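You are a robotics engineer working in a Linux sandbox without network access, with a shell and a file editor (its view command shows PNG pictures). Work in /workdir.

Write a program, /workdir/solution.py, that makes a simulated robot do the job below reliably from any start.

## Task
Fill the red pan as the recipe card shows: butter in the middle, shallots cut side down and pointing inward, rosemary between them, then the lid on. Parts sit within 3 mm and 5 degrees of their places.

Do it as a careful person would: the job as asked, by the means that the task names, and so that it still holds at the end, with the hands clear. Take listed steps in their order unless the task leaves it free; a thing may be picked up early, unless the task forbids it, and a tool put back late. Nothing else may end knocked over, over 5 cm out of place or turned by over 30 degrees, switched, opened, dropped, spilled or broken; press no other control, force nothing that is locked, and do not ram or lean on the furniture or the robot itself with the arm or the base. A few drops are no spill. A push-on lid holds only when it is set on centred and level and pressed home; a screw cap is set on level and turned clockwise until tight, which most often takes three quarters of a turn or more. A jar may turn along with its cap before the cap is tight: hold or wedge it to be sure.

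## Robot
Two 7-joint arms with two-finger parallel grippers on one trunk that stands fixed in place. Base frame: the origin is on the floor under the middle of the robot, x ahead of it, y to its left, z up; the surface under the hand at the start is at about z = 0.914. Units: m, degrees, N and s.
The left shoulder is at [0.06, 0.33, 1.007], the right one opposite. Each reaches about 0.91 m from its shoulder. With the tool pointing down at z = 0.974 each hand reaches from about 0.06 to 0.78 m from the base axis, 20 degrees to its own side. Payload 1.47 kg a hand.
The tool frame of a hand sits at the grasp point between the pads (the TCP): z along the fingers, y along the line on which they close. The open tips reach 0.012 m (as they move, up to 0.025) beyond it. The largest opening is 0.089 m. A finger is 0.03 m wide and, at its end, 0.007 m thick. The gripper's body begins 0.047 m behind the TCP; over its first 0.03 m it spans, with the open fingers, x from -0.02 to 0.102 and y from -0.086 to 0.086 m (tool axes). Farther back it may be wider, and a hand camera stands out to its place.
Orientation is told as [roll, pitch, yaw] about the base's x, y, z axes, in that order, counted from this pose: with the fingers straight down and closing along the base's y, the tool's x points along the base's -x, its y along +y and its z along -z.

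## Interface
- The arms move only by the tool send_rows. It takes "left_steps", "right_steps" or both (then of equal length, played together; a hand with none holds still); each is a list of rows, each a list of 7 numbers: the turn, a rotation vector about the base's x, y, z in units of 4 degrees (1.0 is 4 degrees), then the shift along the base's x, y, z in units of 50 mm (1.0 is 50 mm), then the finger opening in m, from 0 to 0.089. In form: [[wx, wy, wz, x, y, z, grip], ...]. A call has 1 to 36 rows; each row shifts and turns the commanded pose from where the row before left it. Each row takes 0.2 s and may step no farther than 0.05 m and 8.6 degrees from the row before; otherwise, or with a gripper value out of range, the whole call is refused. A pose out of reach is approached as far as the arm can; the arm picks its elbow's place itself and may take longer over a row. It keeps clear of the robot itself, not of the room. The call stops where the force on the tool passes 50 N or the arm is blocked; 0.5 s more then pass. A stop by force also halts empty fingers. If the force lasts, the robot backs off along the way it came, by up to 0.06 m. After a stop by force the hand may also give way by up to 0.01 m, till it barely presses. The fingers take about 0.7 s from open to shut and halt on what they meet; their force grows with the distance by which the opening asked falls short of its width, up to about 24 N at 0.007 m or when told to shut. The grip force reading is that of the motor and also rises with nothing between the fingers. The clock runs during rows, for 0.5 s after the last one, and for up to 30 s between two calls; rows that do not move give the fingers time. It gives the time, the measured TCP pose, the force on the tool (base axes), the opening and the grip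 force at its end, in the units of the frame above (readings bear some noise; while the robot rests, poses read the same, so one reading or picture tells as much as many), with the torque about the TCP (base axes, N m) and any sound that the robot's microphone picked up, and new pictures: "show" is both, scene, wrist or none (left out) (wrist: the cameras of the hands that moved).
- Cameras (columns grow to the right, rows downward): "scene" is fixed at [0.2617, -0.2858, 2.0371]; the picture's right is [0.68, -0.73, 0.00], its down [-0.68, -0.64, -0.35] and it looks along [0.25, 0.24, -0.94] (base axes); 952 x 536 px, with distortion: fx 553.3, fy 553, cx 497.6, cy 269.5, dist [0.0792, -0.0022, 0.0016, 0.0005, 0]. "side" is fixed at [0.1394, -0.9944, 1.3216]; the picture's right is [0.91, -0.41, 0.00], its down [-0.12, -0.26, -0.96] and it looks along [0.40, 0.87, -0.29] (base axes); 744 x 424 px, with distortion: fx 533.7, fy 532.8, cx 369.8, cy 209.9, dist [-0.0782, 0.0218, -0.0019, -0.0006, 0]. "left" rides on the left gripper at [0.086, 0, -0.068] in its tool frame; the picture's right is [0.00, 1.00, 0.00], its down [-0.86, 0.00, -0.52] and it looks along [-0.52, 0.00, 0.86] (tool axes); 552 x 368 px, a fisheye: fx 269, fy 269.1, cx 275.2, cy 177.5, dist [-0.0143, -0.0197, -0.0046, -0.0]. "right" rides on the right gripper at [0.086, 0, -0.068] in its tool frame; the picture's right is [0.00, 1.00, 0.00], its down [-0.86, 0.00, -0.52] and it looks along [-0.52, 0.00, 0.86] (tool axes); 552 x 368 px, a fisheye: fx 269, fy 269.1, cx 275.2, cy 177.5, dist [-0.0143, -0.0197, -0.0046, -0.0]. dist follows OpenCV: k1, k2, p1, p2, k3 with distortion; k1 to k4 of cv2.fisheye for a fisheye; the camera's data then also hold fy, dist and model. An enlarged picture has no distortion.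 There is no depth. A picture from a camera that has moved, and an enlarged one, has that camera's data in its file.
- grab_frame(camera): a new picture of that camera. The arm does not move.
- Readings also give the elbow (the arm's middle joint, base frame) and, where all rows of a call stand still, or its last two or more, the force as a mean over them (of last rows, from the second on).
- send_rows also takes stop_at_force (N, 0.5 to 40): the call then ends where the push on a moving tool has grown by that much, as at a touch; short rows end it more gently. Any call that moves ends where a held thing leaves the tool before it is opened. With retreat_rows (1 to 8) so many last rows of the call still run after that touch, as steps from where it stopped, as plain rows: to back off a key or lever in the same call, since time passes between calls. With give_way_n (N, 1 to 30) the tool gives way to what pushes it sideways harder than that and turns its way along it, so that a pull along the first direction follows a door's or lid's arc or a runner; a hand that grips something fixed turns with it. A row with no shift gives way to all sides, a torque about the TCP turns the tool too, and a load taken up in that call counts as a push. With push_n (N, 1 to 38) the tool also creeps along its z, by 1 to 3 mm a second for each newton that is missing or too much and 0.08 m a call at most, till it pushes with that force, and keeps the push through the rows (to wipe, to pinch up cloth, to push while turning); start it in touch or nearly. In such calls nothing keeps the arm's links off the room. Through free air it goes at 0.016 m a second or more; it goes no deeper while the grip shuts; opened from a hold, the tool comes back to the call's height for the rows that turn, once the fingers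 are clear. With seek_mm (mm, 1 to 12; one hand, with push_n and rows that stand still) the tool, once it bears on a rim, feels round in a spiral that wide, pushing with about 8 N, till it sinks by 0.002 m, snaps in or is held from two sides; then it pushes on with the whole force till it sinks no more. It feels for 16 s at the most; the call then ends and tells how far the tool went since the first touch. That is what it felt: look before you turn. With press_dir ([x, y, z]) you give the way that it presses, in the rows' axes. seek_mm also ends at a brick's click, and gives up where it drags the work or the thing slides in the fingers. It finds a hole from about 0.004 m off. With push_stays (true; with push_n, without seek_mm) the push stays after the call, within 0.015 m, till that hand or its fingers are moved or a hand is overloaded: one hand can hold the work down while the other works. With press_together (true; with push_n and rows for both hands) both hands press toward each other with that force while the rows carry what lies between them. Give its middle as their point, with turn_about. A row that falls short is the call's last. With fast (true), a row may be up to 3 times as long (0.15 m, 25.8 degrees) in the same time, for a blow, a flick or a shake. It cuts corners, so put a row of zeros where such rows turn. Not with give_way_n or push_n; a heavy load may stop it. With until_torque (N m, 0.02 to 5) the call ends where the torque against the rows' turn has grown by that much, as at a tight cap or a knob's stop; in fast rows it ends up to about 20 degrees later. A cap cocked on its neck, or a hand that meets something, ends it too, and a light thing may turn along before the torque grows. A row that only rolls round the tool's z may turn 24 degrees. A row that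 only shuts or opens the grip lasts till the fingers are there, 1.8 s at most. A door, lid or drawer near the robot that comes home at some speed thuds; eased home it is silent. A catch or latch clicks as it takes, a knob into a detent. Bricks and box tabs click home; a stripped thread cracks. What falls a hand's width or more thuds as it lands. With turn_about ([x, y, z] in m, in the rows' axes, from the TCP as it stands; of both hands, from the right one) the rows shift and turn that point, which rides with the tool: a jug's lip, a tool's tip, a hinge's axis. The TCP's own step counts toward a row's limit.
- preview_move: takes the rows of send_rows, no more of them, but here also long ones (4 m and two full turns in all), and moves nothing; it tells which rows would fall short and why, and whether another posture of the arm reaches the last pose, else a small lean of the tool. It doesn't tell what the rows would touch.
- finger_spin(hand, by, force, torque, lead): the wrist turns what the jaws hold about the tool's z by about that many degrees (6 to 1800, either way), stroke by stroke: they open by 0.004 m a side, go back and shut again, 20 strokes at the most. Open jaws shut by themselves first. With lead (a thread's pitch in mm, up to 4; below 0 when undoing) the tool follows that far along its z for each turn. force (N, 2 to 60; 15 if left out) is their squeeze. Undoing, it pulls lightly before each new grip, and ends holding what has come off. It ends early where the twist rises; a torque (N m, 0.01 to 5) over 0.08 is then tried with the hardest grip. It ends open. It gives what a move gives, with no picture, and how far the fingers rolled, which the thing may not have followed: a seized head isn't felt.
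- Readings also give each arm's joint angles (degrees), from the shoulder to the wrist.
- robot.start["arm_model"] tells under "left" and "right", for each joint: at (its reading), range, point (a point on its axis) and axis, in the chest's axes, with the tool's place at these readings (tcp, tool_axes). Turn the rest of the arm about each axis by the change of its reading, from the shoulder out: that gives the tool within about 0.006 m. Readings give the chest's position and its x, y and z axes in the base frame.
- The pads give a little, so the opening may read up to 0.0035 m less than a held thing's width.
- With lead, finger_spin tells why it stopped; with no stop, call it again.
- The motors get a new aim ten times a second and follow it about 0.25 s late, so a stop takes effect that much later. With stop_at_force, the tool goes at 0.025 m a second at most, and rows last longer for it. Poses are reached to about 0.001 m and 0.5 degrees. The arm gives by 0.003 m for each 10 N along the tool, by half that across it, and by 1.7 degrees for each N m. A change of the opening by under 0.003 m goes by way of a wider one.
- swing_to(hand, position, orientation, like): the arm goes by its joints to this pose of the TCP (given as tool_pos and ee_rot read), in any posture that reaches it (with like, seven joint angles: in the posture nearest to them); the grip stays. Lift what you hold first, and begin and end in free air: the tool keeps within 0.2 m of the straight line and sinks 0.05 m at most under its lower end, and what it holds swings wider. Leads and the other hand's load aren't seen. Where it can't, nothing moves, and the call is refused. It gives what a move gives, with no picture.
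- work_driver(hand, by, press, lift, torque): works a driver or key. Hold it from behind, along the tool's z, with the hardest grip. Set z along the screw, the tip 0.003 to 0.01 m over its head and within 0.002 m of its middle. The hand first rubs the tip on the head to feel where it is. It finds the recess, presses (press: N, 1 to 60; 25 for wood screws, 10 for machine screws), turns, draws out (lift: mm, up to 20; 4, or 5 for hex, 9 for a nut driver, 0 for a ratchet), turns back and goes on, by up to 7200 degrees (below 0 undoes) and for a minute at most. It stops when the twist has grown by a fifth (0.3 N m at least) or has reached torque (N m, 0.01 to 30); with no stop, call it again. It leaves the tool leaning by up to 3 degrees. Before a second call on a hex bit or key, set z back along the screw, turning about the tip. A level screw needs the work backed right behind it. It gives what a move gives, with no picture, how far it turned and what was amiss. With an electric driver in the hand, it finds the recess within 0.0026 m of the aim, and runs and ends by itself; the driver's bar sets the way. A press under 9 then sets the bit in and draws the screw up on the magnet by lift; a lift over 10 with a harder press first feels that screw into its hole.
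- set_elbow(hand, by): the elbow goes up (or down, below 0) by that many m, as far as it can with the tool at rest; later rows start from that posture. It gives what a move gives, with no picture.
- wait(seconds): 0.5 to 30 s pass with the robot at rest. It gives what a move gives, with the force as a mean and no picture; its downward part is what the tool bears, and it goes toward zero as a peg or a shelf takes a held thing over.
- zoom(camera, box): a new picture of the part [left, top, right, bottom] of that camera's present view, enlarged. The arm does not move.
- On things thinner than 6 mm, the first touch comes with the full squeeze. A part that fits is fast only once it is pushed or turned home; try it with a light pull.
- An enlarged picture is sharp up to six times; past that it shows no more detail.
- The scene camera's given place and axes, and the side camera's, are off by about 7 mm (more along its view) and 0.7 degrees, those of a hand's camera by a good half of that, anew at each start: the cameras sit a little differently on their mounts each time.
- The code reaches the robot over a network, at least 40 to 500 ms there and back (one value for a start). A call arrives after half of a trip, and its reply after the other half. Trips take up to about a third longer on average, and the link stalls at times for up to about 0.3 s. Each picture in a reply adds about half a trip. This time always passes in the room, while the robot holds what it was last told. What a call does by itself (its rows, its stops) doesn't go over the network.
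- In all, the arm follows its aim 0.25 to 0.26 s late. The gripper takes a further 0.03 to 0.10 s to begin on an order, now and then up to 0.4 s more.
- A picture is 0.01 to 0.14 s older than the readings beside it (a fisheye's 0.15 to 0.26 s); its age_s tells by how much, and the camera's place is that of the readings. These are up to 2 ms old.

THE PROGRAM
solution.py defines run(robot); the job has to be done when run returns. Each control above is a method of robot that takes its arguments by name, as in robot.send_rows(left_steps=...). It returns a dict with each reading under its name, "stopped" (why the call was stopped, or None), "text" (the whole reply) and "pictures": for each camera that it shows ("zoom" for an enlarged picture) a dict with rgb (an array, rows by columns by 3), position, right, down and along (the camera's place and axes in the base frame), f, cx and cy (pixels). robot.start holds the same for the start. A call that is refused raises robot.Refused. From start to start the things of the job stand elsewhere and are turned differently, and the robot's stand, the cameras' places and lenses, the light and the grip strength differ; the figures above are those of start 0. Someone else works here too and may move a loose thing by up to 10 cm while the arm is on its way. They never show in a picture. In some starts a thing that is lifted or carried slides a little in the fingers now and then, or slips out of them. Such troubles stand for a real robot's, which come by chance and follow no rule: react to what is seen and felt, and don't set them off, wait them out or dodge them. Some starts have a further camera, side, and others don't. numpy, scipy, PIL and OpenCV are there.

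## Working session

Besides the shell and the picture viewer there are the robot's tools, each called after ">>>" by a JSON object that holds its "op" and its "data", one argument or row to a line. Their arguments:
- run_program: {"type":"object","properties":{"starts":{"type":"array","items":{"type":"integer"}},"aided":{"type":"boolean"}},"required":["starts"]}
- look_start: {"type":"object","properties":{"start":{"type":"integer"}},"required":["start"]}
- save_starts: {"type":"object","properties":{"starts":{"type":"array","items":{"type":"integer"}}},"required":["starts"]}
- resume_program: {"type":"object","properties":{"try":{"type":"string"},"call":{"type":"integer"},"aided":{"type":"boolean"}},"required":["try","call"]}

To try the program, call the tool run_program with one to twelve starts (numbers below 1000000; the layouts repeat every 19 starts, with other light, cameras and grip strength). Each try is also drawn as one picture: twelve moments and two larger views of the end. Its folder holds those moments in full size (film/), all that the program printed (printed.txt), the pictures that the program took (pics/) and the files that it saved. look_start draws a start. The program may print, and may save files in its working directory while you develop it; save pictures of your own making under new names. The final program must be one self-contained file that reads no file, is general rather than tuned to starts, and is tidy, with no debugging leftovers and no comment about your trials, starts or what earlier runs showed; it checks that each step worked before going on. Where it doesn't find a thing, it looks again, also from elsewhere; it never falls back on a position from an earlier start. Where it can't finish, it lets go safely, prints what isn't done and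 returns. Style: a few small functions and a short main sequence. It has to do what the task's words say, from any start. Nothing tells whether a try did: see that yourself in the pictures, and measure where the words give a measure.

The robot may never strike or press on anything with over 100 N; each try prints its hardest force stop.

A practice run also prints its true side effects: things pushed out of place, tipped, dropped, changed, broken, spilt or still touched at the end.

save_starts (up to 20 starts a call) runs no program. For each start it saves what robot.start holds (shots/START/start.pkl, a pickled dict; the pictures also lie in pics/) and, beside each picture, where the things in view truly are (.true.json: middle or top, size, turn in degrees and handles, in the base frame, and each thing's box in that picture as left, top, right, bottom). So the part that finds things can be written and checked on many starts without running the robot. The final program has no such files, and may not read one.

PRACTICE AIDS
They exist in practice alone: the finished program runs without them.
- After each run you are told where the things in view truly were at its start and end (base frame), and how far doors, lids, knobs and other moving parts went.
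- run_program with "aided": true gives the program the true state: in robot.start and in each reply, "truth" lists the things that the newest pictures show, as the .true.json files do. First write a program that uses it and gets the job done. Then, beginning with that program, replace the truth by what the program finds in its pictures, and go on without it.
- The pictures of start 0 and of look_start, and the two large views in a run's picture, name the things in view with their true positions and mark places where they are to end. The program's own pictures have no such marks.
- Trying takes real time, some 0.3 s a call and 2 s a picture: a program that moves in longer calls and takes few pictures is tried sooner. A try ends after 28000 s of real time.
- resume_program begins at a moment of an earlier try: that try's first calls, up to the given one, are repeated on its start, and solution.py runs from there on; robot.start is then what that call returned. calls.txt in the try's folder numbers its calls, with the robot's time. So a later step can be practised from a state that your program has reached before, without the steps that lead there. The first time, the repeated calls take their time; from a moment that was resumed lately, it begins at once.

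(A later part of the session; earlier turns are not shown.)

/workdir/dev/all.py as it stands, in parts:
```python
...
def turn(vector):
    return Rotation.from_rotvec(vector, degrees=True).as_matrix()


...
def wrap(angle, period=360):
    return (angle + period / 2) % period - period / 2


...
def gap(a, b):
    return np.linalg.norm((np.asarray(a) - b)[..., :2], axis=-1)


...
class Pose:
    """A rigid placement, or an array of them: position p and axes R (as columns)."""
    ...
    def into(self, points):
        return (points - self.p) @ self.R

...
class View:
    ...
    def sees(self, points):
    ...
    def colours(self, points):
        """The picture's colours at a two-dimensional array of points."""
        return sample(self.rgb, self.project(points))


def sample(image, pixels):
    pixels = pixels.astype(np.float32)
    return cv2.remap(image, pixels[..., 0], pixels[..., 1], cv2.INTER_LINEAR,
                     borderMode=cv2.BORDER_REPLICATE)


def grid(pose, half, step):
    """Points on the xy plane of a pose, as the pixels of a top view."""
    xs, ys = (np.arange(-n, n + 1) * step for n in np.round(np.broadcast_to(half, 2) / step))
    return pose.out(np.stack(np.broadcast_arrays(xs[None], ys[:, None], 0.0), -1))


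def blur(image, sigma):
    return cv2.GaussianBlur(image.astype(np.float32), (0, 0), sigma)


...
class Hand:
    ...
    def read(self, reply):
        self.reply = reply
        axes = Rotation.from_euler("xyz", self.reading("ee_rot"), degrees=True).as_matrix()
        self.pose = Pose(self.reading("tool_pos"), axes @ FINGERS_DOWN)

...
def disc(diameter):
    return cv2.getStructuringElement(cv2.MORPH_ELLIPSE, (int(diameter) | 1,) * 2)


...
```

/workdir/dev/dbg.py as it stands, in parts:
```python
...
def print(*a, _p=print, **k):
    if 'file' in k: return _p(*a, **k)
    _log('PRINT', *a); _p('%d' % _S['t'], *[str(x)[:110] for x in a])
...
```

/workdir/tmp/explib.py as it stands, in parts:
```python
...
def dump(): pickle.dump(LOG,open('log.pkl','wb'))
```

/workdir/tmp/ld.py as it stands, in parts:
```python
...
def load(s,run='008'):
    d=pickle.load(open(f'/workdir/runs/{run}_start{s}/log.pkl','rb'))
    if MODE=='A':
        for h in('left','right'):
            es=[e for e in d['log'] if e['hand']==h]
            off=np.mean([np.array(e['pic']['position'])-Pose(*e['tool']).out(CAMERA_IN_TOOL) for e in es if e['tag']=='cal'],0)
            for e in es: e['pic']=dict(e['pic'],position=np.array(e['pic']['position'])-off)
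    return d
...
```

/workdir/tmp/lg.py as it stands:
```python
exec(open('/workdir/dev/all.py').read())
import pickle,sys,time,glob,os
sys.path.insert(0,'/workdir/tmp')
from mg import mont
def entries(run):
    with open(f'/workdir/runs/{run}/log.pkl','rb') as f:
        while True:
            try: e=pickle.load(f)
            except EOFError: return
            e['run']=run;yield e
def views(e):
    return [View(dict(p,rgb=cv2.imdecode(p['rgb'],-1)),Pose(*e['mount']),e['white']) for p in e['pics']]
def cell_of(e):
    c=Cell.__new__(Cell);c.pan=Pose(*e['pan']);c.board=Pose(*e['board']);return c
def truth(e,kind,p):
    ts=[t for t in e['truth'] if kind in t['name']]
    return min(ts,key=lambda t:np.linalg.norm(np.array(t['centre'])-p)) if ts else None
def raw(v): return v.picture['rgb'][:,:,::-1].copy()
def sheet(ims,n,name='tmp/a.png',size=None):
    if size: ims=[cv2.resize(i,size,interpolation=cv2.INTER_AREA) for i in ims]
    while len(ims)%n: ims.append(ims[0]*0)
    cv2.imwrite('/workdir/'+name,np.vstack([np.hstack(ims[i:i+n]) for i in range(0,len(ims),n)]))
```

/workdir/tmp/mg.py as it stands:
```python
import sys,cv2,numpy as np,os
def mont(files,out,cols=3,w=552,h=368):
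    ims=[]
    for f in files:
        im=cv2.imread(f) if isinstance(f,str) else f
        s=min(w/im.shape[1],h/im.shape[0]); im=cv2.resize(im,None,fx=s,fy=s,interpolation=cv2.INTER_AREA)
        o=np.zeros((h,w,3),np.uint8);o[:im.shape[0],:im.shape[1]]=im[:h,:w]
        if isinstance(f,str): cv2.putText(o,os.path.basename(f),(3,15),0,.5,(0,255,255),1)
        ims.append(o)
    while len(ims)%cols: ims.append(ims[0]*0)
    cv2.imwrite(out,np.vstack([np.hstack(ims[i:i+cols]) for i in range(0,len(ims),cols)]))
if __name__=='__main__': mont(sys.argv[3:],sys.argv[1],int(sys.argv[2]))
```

View /workdir/tmp/a.png

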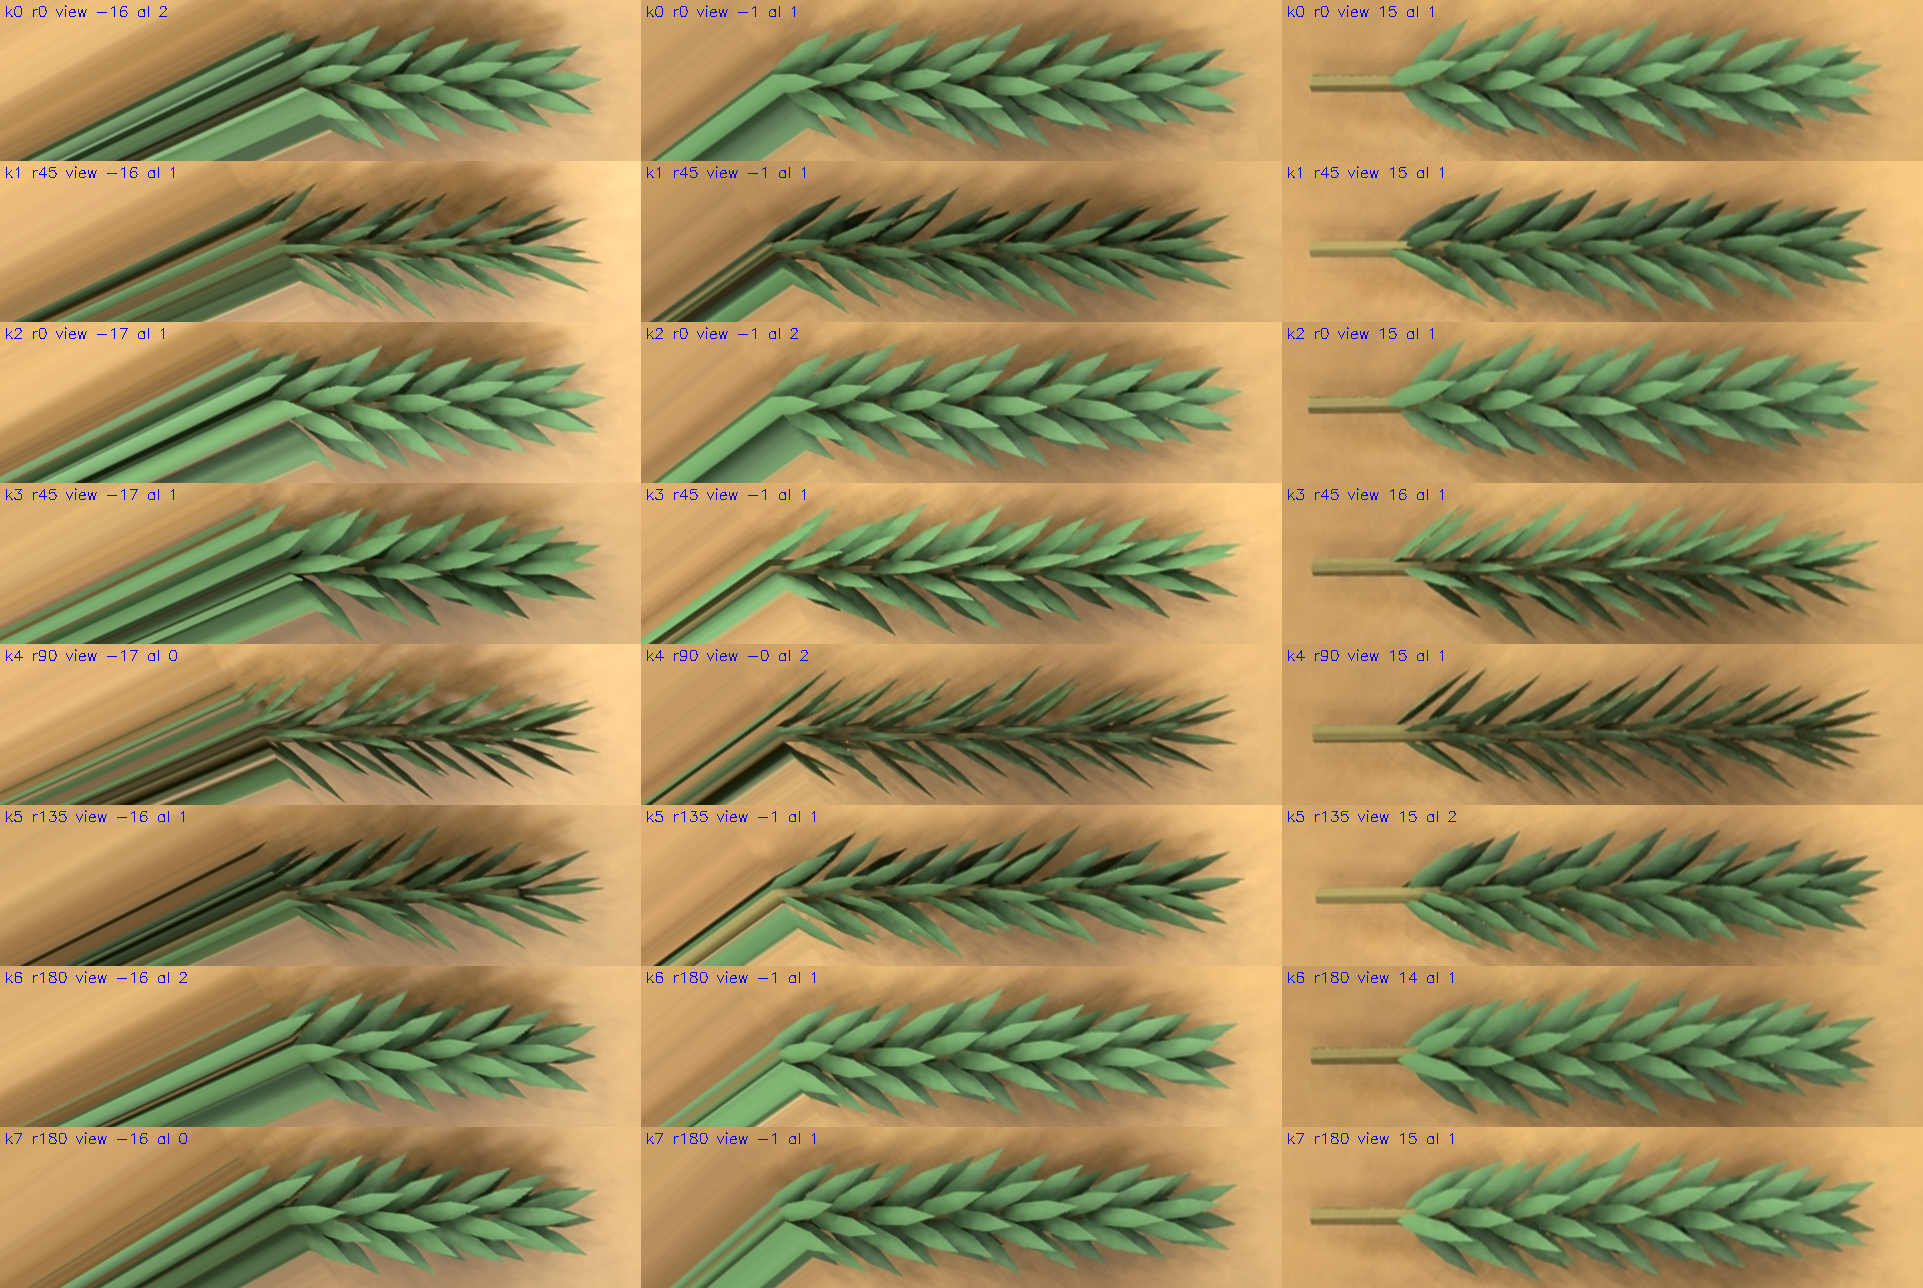

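View /workdir/tmp/b.png

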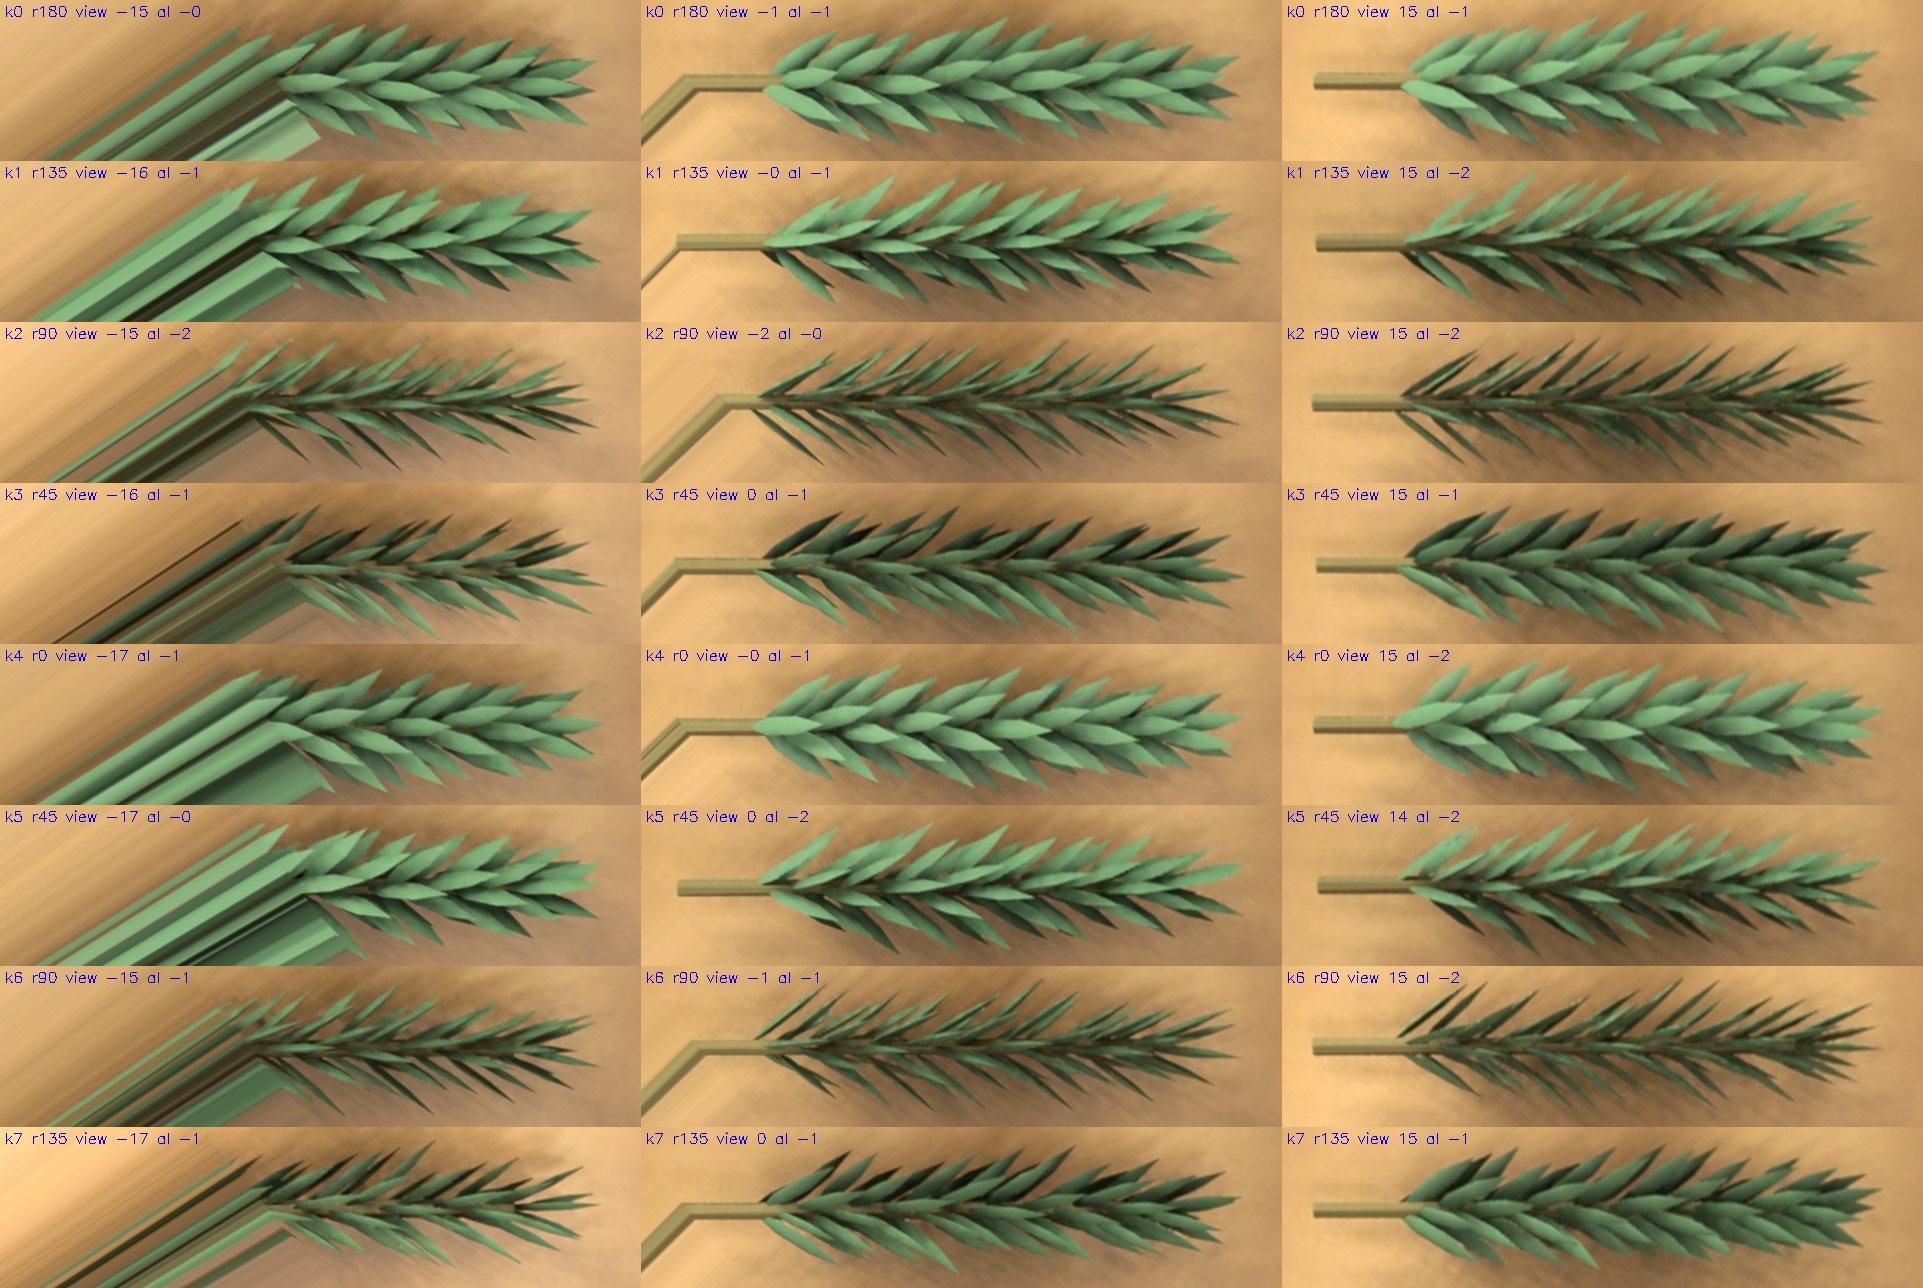

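```bash
cd /workdir; grep -v "^.*    [a-z]* \[" runs/013_start35/log.txt | grep -v "stopped send_rows.*changed" | cut -c1-200 | sed -n 12,80p; grep "took\|CARRY" runs/013_start32/log.txt | cut -c1-170
```

```text
 180.3 #73 TRUE {'name': 'rosemary sprig', 'centre': [0.51, 0.099, 0.934], 'size': [0.072, 0.016, 0.016], 'yaw': -103.0, 'tilt': 0, 'foot_top_z': [0.926, 0.942]}
 188.3 #83 CARRY Rr~ lean 10/35 twist -56/-58 spin 90 pitch -10 roll 0 at [0.0, 0.4, 2.1] w 72/84 goal [0.5103, 0.0999, 0.934] -103.0
 204.6 #92   took right p[0.5133, 0.0981, 0.9542] tw-57 lean10 j7 54 w70.9 g10.6 F[-0.2, 0.0, -0.7] d[-0.2, -0.1, -0.0] r[0.1, 0.1, -0.2]
 207.1 #93   stopped send_rows stopped in row 10 (right hand): the held thing left the tool; the commanded pose is now the measured one
 210.0 #95 carry stopped in row 10 (right hand): the held thing left the tool; the commanded pose is now the measured one
 215.9 #101 inspect rosemary [0.5175, 0.1032, 0.934] -104.1 tilt 0 err [0.5, -0.8, 0.0] yaw -0.1 tilt 0/45
 215.9 #101 TRUE {'name': 'rosemary sprig', 'centre': [0.517, 0.104, 0.934], 'size': [0.072, 0.016, 0.016], 'yaw': -104.0, 'tilt': 45, 'foot_top_z': [0.923, 0.945]}
 224.3 #111 CARRY Rr~ lean 10/35 twist -57/-57 spin 90 pitch -10 roll 0 at [0.0, 5.7, -2.4] w 72/84 goal [0.5103, 0.0999, 0.934] -103.0
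 240.7 #120   took right p[0.5255, 0.1021, 0.9498] tw-57 lean10 j7 54 w72.2 g16.4 F[-0.2, -0.2, 1.9] d[-0.1, 0.2, 0.1] r[-0.1, -0.2, 0.1]
 244.2 #121   over right p[0.5069, 0.0998, 1.0141] tw-57 lean35 j7 84 w72.2 g16.5 F[0.1, -0.2, 0.8]
 255.2 #127   down right p[0.5057, 0.1015, 0.9511] tw-57 lean35 j7 89 w72.2 g16.0 F[-0.1, -0.2, 0.8] d[0.1, 0.5, -0.3] r[-0.0, 0.2, 0.1]
 264.6 #135 inspect rosemary [0.5109, 0.0998, 0.934] -103.2 tilt 0 err [-0.1, -0.2, 0.0] yaw -0.2 tilt 0/0
 264.6 #135 TRUE {'name': 'rosemary sprig', 'centre': [0.511, 0.1, 0.934], 'size': [0.072, 0.016, 0.016], 'yaw': -103.0, 'tilt': 0, 'foot_top_z': [0.926, 0.942]}
 272.9 #145 CARRY Rr~ lean 10/35 twist -56/-57 spin 90 pitch -10 roll 0 at [0.0, 11.5, -3.9] w 72/84 goal [0.5103, 0.0999, 0.934] -103.0
 291.7 #156   took right p[0.5253, 0.0962, 0.9489] tw-56 lean10 j7 51 w72.1 g16.6 F[-0.1, -0.4, -0.5] d[-0.0, -0.5, 0.7] r[0.0, 0.1, -0.1]
 295.1 #157   over right p[0.5105, 0.0993, 1.0148] tw-57 lean35 j7 82 w72.1 g16.3 F[0.3, -0.6, -0.8]
 305.5 #163   down right p[0.5106, 0.0999, 0.9551] tw-57 lean35 j7 87 w72.1 g16.5 F[0.6, 0.8, 1.0] d[-0.0, 0.1, 0.6] r[-0.1, 0.1, 0.0]
 315.1 #171 inspect the pictures of the rosemary do not agree
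 315.1 #171 TRUE {'name': 'rosemary sprig', 'centre': [0.51, 0.1, 0.934], 'size': [0.072, 0.016, 0.016], 'yaw': -104.0, 'tilt': 45, 'foot_top_z': [0.923, 0.945]}
 323.9 #181 CARRY Rr~ lean 10/35 twist -57/-57 spin 90 pitch -10 roll 0 at [0.0, 11.5, -3.9] w 72/84 goal [0.5103, 0.0999, 0.934] -103.0
 342.3 #192   took right p[0.5244, 0.0963, 0.9485] tw-57 lean10 j7 50 w72.0 g17.0 F[0.2, -0.3, 0.5] d[0.1, -0.1, 0.3] r[-0.0, 0.2, -0.4]
 345.9 #193   over right p[0.5121, 0.0997, 1.0161] tw-56 lean35 j7 80 w72.0 g16.3 F[0.3, -0.1, -0.7]
 356.5 #199   down right p[0.5106, 0.0998, 0.9552] tw-56 lean35 j7 85 w72.0 g16.2 F[0.2, -0.4, 0.5] d[-0.0, -0.0, 0.7] r[-0.3, -0.0, 0.1]
 365.9 #207 inspect the pictures of the rosemary do not agree
 365.9 #207 TRUE {'name': 'rosemary sprig', 'centre': [0.509, 0.1, 0.934], 'size': [0.072, 0.016, 0.016], 'yaw': -104.0, 'tilt': 90, 'foot_top_z': [0.926, 0.942]}
 374.4 #217 CARRY Rr~ lean 10/35 twist -57/-57 spin 90 pitch -10 roll 0 at [0.0, 11.8, -2.4] w 72/84 goal [0.5103, 0.0999, 0.934] -103.0
 392.9 #228   took right p[0.5235, 0.0964, 0.9492] tw-56 lean10 j7 48 w71.7 g15.8 F[0.6, 0.1, 0.9] d[-0.0, 0.0, -0.5] r[0.0, -0.0, 0.3]
 396.6 #229   over right p[0.5082, 0.0993, 1.0166] tw-57 lean35 j7 79 w71.7 g16.3 F[0.3, -0.2, 0.6]
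 407.1 #235   down right p[0.509, 0.0994, 0.955] tw-57 lean35 j7 83 w71.7 g16.6 F[0.4, 0.4, -0.4] d[-0.8, -0.6, -0.7] r[0.1, -0.0, -0.0]
 416.5 #243 inspect rosemary [0.5094, 0.1009, 0.934] -101.7 tilt 0 err [0.4, 0.9, 0.0] yaw 1.3 tilt 0/135
 416.5 #243 TRUE {'name': 'rosemary sprig', 'centre': [0.509, 0.1, 0.934], 'size': [0.072, 0.016, 0.016], 'yaw': -103.0, 'tilt': 135, 'foot_top_z': [0.923, 0.945]}
 424.8 #253 CARRY Rr~ lean 10/35 twist -56/-57 spin 90 pitch -10 roll 0 at [0.0, 11.8, -2.4] w 72/84 goal [0.5103, 0.0999, 0.934] -103.0
 443.8 #264   took right p[0.5234, 0.0967, 0.9491] tw-56 lean10 j7 46 w71.9 g14.1 F[0.5, -0.9, -0.2] d[-0.2, 0.1, -0.6] r[0.1, -0.1, -0.3]
 447.4 #265   over right p[0.5101, 0.1006, 1.0177] tw-57 lean35 j7 76 w71.9 g13.8 F[0.3, -0.6, 0.2]
 458.2 #271   down right p[0.508, 0.1007, 0.9536] tw-57 lean35 j7 80 w71.9 g14.2 F[-0.2, -0.1, 0.2] d[-1.8, 0.7, -2.1] r[0.3, 0.0, 0.2]
 467.7 #279 inspect rosemary [0.5076, 0.1004, 0.934] -104.2 tilt 0 err [0.6, -0.6, 0.0] yaw -1.2 tilt 0/180
 467.7 #279 TRUE {'name': 'rosemary sprig', 'centre': [0.507, 0.101, 0.934], 'size': [0.072, 0.016, 0.016], 'yaw': -103.0, 'tilt': 180, 'foot_top_z': [0.926, 0.942]}
 476.0 #289 CARRY Rr~ lean 10/35 twist -55/-56 spin 90 pitch -10 roll 0 at [0.0, 18.6, -3.9] w 72/84 goal [0.5103, 0.0999, 0.934] -103.0
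 498.6 #302 carry the fingers shut on nothing
 504.6 #308 inspect rosemary [0.5026, 0.1029, 0.934] -98.8 tilt 0 err [0.6, -0.1, 0.0] yaw -0.8 tilt 0/180
 504.6 #308 TRUE {'name': 'rosemary sprig', 'centre': [0.502, 0.103, 0.934], 'size': [0.072, 0.016, 0.016], 'yaw': -98.0, 'tilt': 180, 'foot_top_z': [0.926, 0.942]}
 513.2 #318 CARRY Rr~ lean 10/35 twist -52/-58 spin 90 pitch -10 roll 0 at [-0.0, 0.4, 2.1] w 72/84 goal [0.5103, 0.0999, 0.934] -103.0
 537.6 #333 carry the fingers shut on nothing
 543.6 #339 inspect the rosemary is not where it was
 543.6 #339 TRUE {'name': 'rosemary sprig', 'centre': [0.541, 0.167, 0.934], 'size': [0.072, 0.016, 0.016], 'yaw': -104.0, 'tilt': 180, 'foot_top_z': [0.926, 0.942]}
 551.7 #348 PRINT cpu 71 Lr~ Rr~ Rr~ Rr~ Rr~ Rr~ Rr~ Rr~ Rr~
 126.7 #45 CARRY Lr~ lean 0/0 twist -23/-63 spin 0 pitch 0 roll 0 at [0.0, 0.0, -6.5] w 16/28 goal [0.4698, 0.0802, 0.934] -94.7
 145.8 #56   took left p[0.3579, 0.1348, 0.9406] tw-23 lean0 j7 -28 w16.1 g13.4 F[-0.1, 0.2, 0.3] d[0.8, -0.3, -0.4] r[0.3, -0.1, -0.2]
 181.3 #83 CARRY Rr~ lean 20/25 twist -50/-50 spin 90 pitch -20 roll 0 at [-0.0, 0.0, 0.1] w 72/84 goal [0.4698, 0.0802, 0.934] -94.7
 199.2 #94   took right p[0.4755, 0.0798, 0.9504] tw-50 lean20 j7 46 w72.0 g13.7 F[-0.2, -1.0, 0.7] d[0.2, -0.6, -1.0] r[-0.0, -0.0, -0.2]
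 230.0 #119 CARRY Rr~ lean 20/25 twist -50/-50 spin 90 pitch -20 roll 0 at [-0.0, 0.0, 0.1] w 72/84 goal [0.4698, 0.0802, 0.934] -94.7
 244.5 #127   took right p[0.4763, 0.0795, 0.9515] tw-50 lean20 j7 44 w72.1 g13.6 F[0.3, -0.1, 0.1] d[-0.0, 0.1, 0.1] r[-0.1, 0.0, 0.0]
 274.9 #152 CARRY Rr~ lean 20/25 twist -50/-50 spin 90 pitch -20 roll 0 at [-0.0, 0.0, 0.1] w 72/84 goal [0.4698, 0.0802, 0.934] -94.7
 292.8 #163   took right p[0.4746, 0.0799, 0.9512] tw-50 lean20 j7 42 w72.1 g13.8 F[0.3, -0.2, 0.3] d[-0.7, 0.5, -0.2] r[-0.1, -0.1, -0.2]
 322.6 #188 CARRY Rr~ lean 20/25 twist -50/-50 spin 90 pitch -20 roll 0 at [-0.0, 0.0, 0.1] w 72/84 goal [0.4698, 0.0802, 0.934] -94.7
 340.6 #199   took right p[0.4754, 0.0791, 0.9513] tw-49 lean20 j7 40 w72.0 g13.8 F[0.7, -0.2, -0.6] d[0.1, -0.3, -0.1] r[-0.0, -0.5, 0.1]
 370.5 #224 CARRY Rr~ lean 20/25 twist -51/-50 spin 90 pitch -20 roll 0 at [-0.0, 0.0, 0.1] w 72/84 goal [0.4698, 0.0802, 0.934] -94.7
 388.7 #235   took right p[0.4771, 0.0798, 0.9514] tw-50 lean20 j7 40 w72.1 g13.7 F[-0.3, -0.7, 0.5] d[-0.2, -0.5, -0.0] r[0.2, -0.2, 0.4]
 418.6 #260 CARRY Rr~ lean 20/25 twist -51/-50 spin 90 pitch -20 roll 0 at [-0.0, 0.0, 0.1] w 72/84 goal [0.4698, 0.0802, 0.934] -94.7
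 436.9 #271   took right p[0.4767, 0.0788, 0.9504] tw-51 lean20 j7 39 w72.1 g14.0 F[0.3, 0.3, -0.1] d[0.4, -0.5, -1.0] r[0.0, 0.2, -0.2]
 467.2 #296 CARRY Rr~ lean 20/25 twist -50/-50 spin 90 pitch -20 roll 0 at [-0.0, 0.0, 0.1] w 72/84 goal [0.4698, 0.0802, 0.934] -94.7
 482.0 #304   took right p[0.4742, 0.0794, 0.9514] tw-50 lean20 j7 36 w71.8 g13.8 F[-0.4, -0.2, -0.5] d[-0.1, -0.0, -0.0] r[0.2, -0.3, -0.1]
 512.6 #329 CARRY Rr~ lean 20/25 twist -50/-50 spin 90 pitch -20 roll 0 at [-0.0, 0.0, 0.1] w 72/84 goal [0.4698, 0.0802, 0.934] -94.7
 530.5 #340   took right p[0.4745, 0.0802, 0.951] tw-50 lean20 j7 33 w72.1 g13.8 F[-0.4, -0.3, 0.4] d[-0.8, -0.2, -0.4] r[0.1, -0.1, -0.1]
```

```bash
cd /workdir; export OMP_NUM_THREADS=1; cat > tmp/s1.py <<'E'
exec(open('/workdir/tmp/lg.py').read())
# collect flat sprig views: rgb top view in the true flat frame, eye, roll
D=[]
known={'013_start32':[180+45*k for k in range(9)],'013_start35':[0,-45,0,45,90,135,180,180,180]}
for run in sorted(os.listdir('/workdir/runs')):
    if not os.path.exists(f'/workdir/runs/{run}/log.pkl') or run<'009': continue
    E=[e for e in entries(run) if e['tag']=='turn' or e['tag']=='look' and e['kind']=='rosemary']
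    for i,e in enumerate(E):
        t=truth(e,'rosemary',e['point'])
        if not t or gap(np.array(t['centre']),e['point'])>.03: continue
        flat=t['tilt']%45==0 and t['foot_top_z'][1]-t['foot_top_z'][0]<.0235
        roll=t['tilt'] if t['tilt'] in (0,180) else None
        if run in known:
            k=e.get('k',E[i+1].get('k') if i+1<len(E) else None)
            if k is not None and (e['tag']=='turn' or gap(e['point'],E[i+1]['point'])<.02): roll=wrap(known[run][k])
        D.append(dict(e,T=t,flat=flat,roll=roll))
pickle.dump(D,open('/workdir/tmp/sprigs.pkl','wb'))
from collections import Counter
print(len(D),Counter((d['tag'],d['flat'],d['T']['tilt'],d['roll']) for d in D))
E
python3 tmp/s1.py
cat > tmp/s2.py <<'E'
exec(open('/workdir/tmp/lg.py').read())
D=pickle.load(open('/workdir/tmp/sprigs.pkl','rb'))
def leafy(v,pts):
    rgb=v.colours(pts);L=rgb.mean(-1);c=blur((rgb[...,1]-rgb[...,0])/(L+.03),.7)
    return c,L
ims=[]
for d in D:
    if d['tag']!='look' or not d['flat'] or d['T']['tilt'] not in(45,90,135) : continue
    if len(ims)>=40: break
    if d['run'].startswith('013') and d['n']>260: continue
    if not d['run'].startswith('013') and np.random.rand()<.5: continue
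    t=d['T'];pts=grid(Pose.flat(t['centre'],t['yaw']),(.042,.012),.0002)
    for v in views(d)[2:3]:
        c,L=leafy(v,pts)
        ims+=[np.uint8(np.clip(v.colours(pts)*d['white'],0,255))[:,:,::-1],cv2.cvtColor(np.uint8(np.clip(128+c*400,0,255)),cv2.COLOR_GRAY2BGR)]
sheet(ims,4)
E
python3 tmp/s2.py
```

```text
133 Counter({('look', True, 0, 0): 70, ('look', True, 135, None): 14, ('look', True, 90, None): 6, ('turn', True, 180, -180.0): 5, ('turn', True, 0, 0): 4, ('look', True, 180, -180.0): 4, ('look', True, 180, 180): 3, ('look', True, 45, -45.0): 2, ('turn', True, 45, -45.0): 2, ('look', True, 45, 45.0): 2, ('turn', True, 45, 45.0): 2, ('look', True, 90, 90.0): 2, ('turn', True, 90, 90.0): 2, ('look', True, 135, 135.0): 2, ('turn', True, 135, 135.0): 2, ('look', False, 7, None): 1, ('look', False, 18, None): 1, ('look', False, 16, None): 1, ('look', False, 25, None): 1, ('look', False, 9, None): 1, ('turn', True, 180, 180): 1, ('turn', True, 135, None): 1, ('look', True, 135, -135.0): 1, ('turn', True, 135, -135.0): 1, ('look', True, 90, -90.0): 1, ('turn', True, 90, -90.0): 1})
```

View /workdir/tmp/a.png

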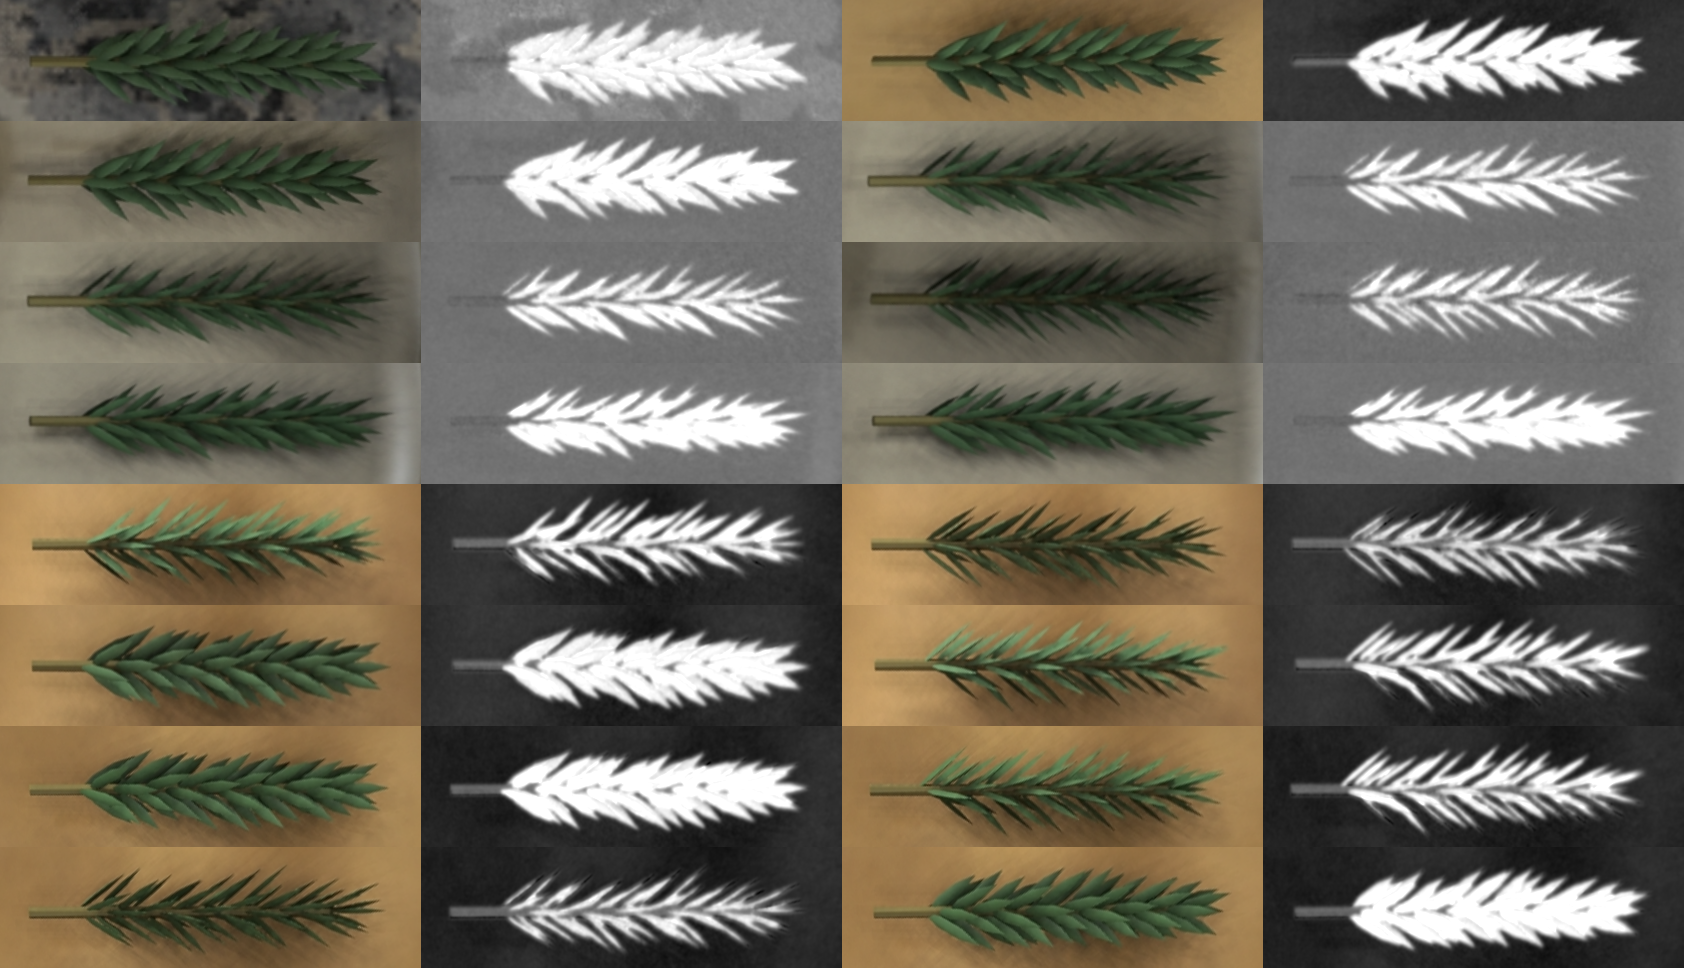

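```bash
cd /workdir; export OMP_NUM_THREADS=1; cat > tmp/s3.py <<'E'
exec(open('/workdir/tmp/lg.py').read())
D=pickle.load(open('/workdir/tmp/sprigs.pkl','rb'))
S=.0002;V=[]
for d in D:
    if not d['run'].startswith('013') or d['roll'] is None: continue
    t=d['T'];P=Pose.flat(t['centre'],t['yaw'])
    if t['centre'][2]<.93: continue
    for v in views(d)[(2 if d['tag']=='look' else 0):]:
        pts=grid(P,(.042,.012),S);ok=v.sees(pts)
        rgb=v.colours(pts);L=rgb.mean(-1);c=blur((rgb[...,1]-rgb[...,0])/(L+.03),.6)
        bg=np.percentile(c[ok],25);a=np.clip((c-bg-.02)/.3,0,1)
        r=np.log(blur(rgb[...,0],.6)+.05);dark=cv2.morphologyEx(r,cv2.MORPH_BLACKHAT,disc(11))
        a=np.maximum(a,np.clip((dark-.08)/.45,0,1))
        V.append(dict(a=np.float32(a),ok=ok,eye=P.into(v.pose.p)*1000,roll=d['roll'],tag=d['tag'],run=d['run'],n=d['n'],rgb=rgb))
print(len(V));pickle.dump(V,open('/workdir/tmp/sv.pkl','wb'))
def proj(v,p):
    q=p@turn([v['roll'],0,0]).T;e=v['eye'];s=e+(q-e)*(-e[2])/(q[...,2:]-e[2]);return s[...,:2]*5+[210,60]
ims=[]
for r in (3.5,4.5,5.5,6.5):
    x,f=np.meshgrid(np.arange(-28,38,.1),np.radians(np.arange(0,360,1.)));p=np.stack([x,r*np.sin(f),r*np.cos(f)],-1)
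    A=np.array([sample(cv2.dilate(v['a'],disc(3)),proj(v,p)) for v in V]);W=np.array([sample(np.float32(v['ok']),proj(v,p)) for v in V])
    m=(A*W).sum(0)/W.sum(0);m=np.exp((np.log(A+.15)*W).sum(0)/W.sum(0))/1.15
    ims.append(np.uint8(np.clip((m-.3)/.7,0,1)**1.5*255))
sheet(ims,2)
E
python3 tmp/s3.py
```

```text
92
```

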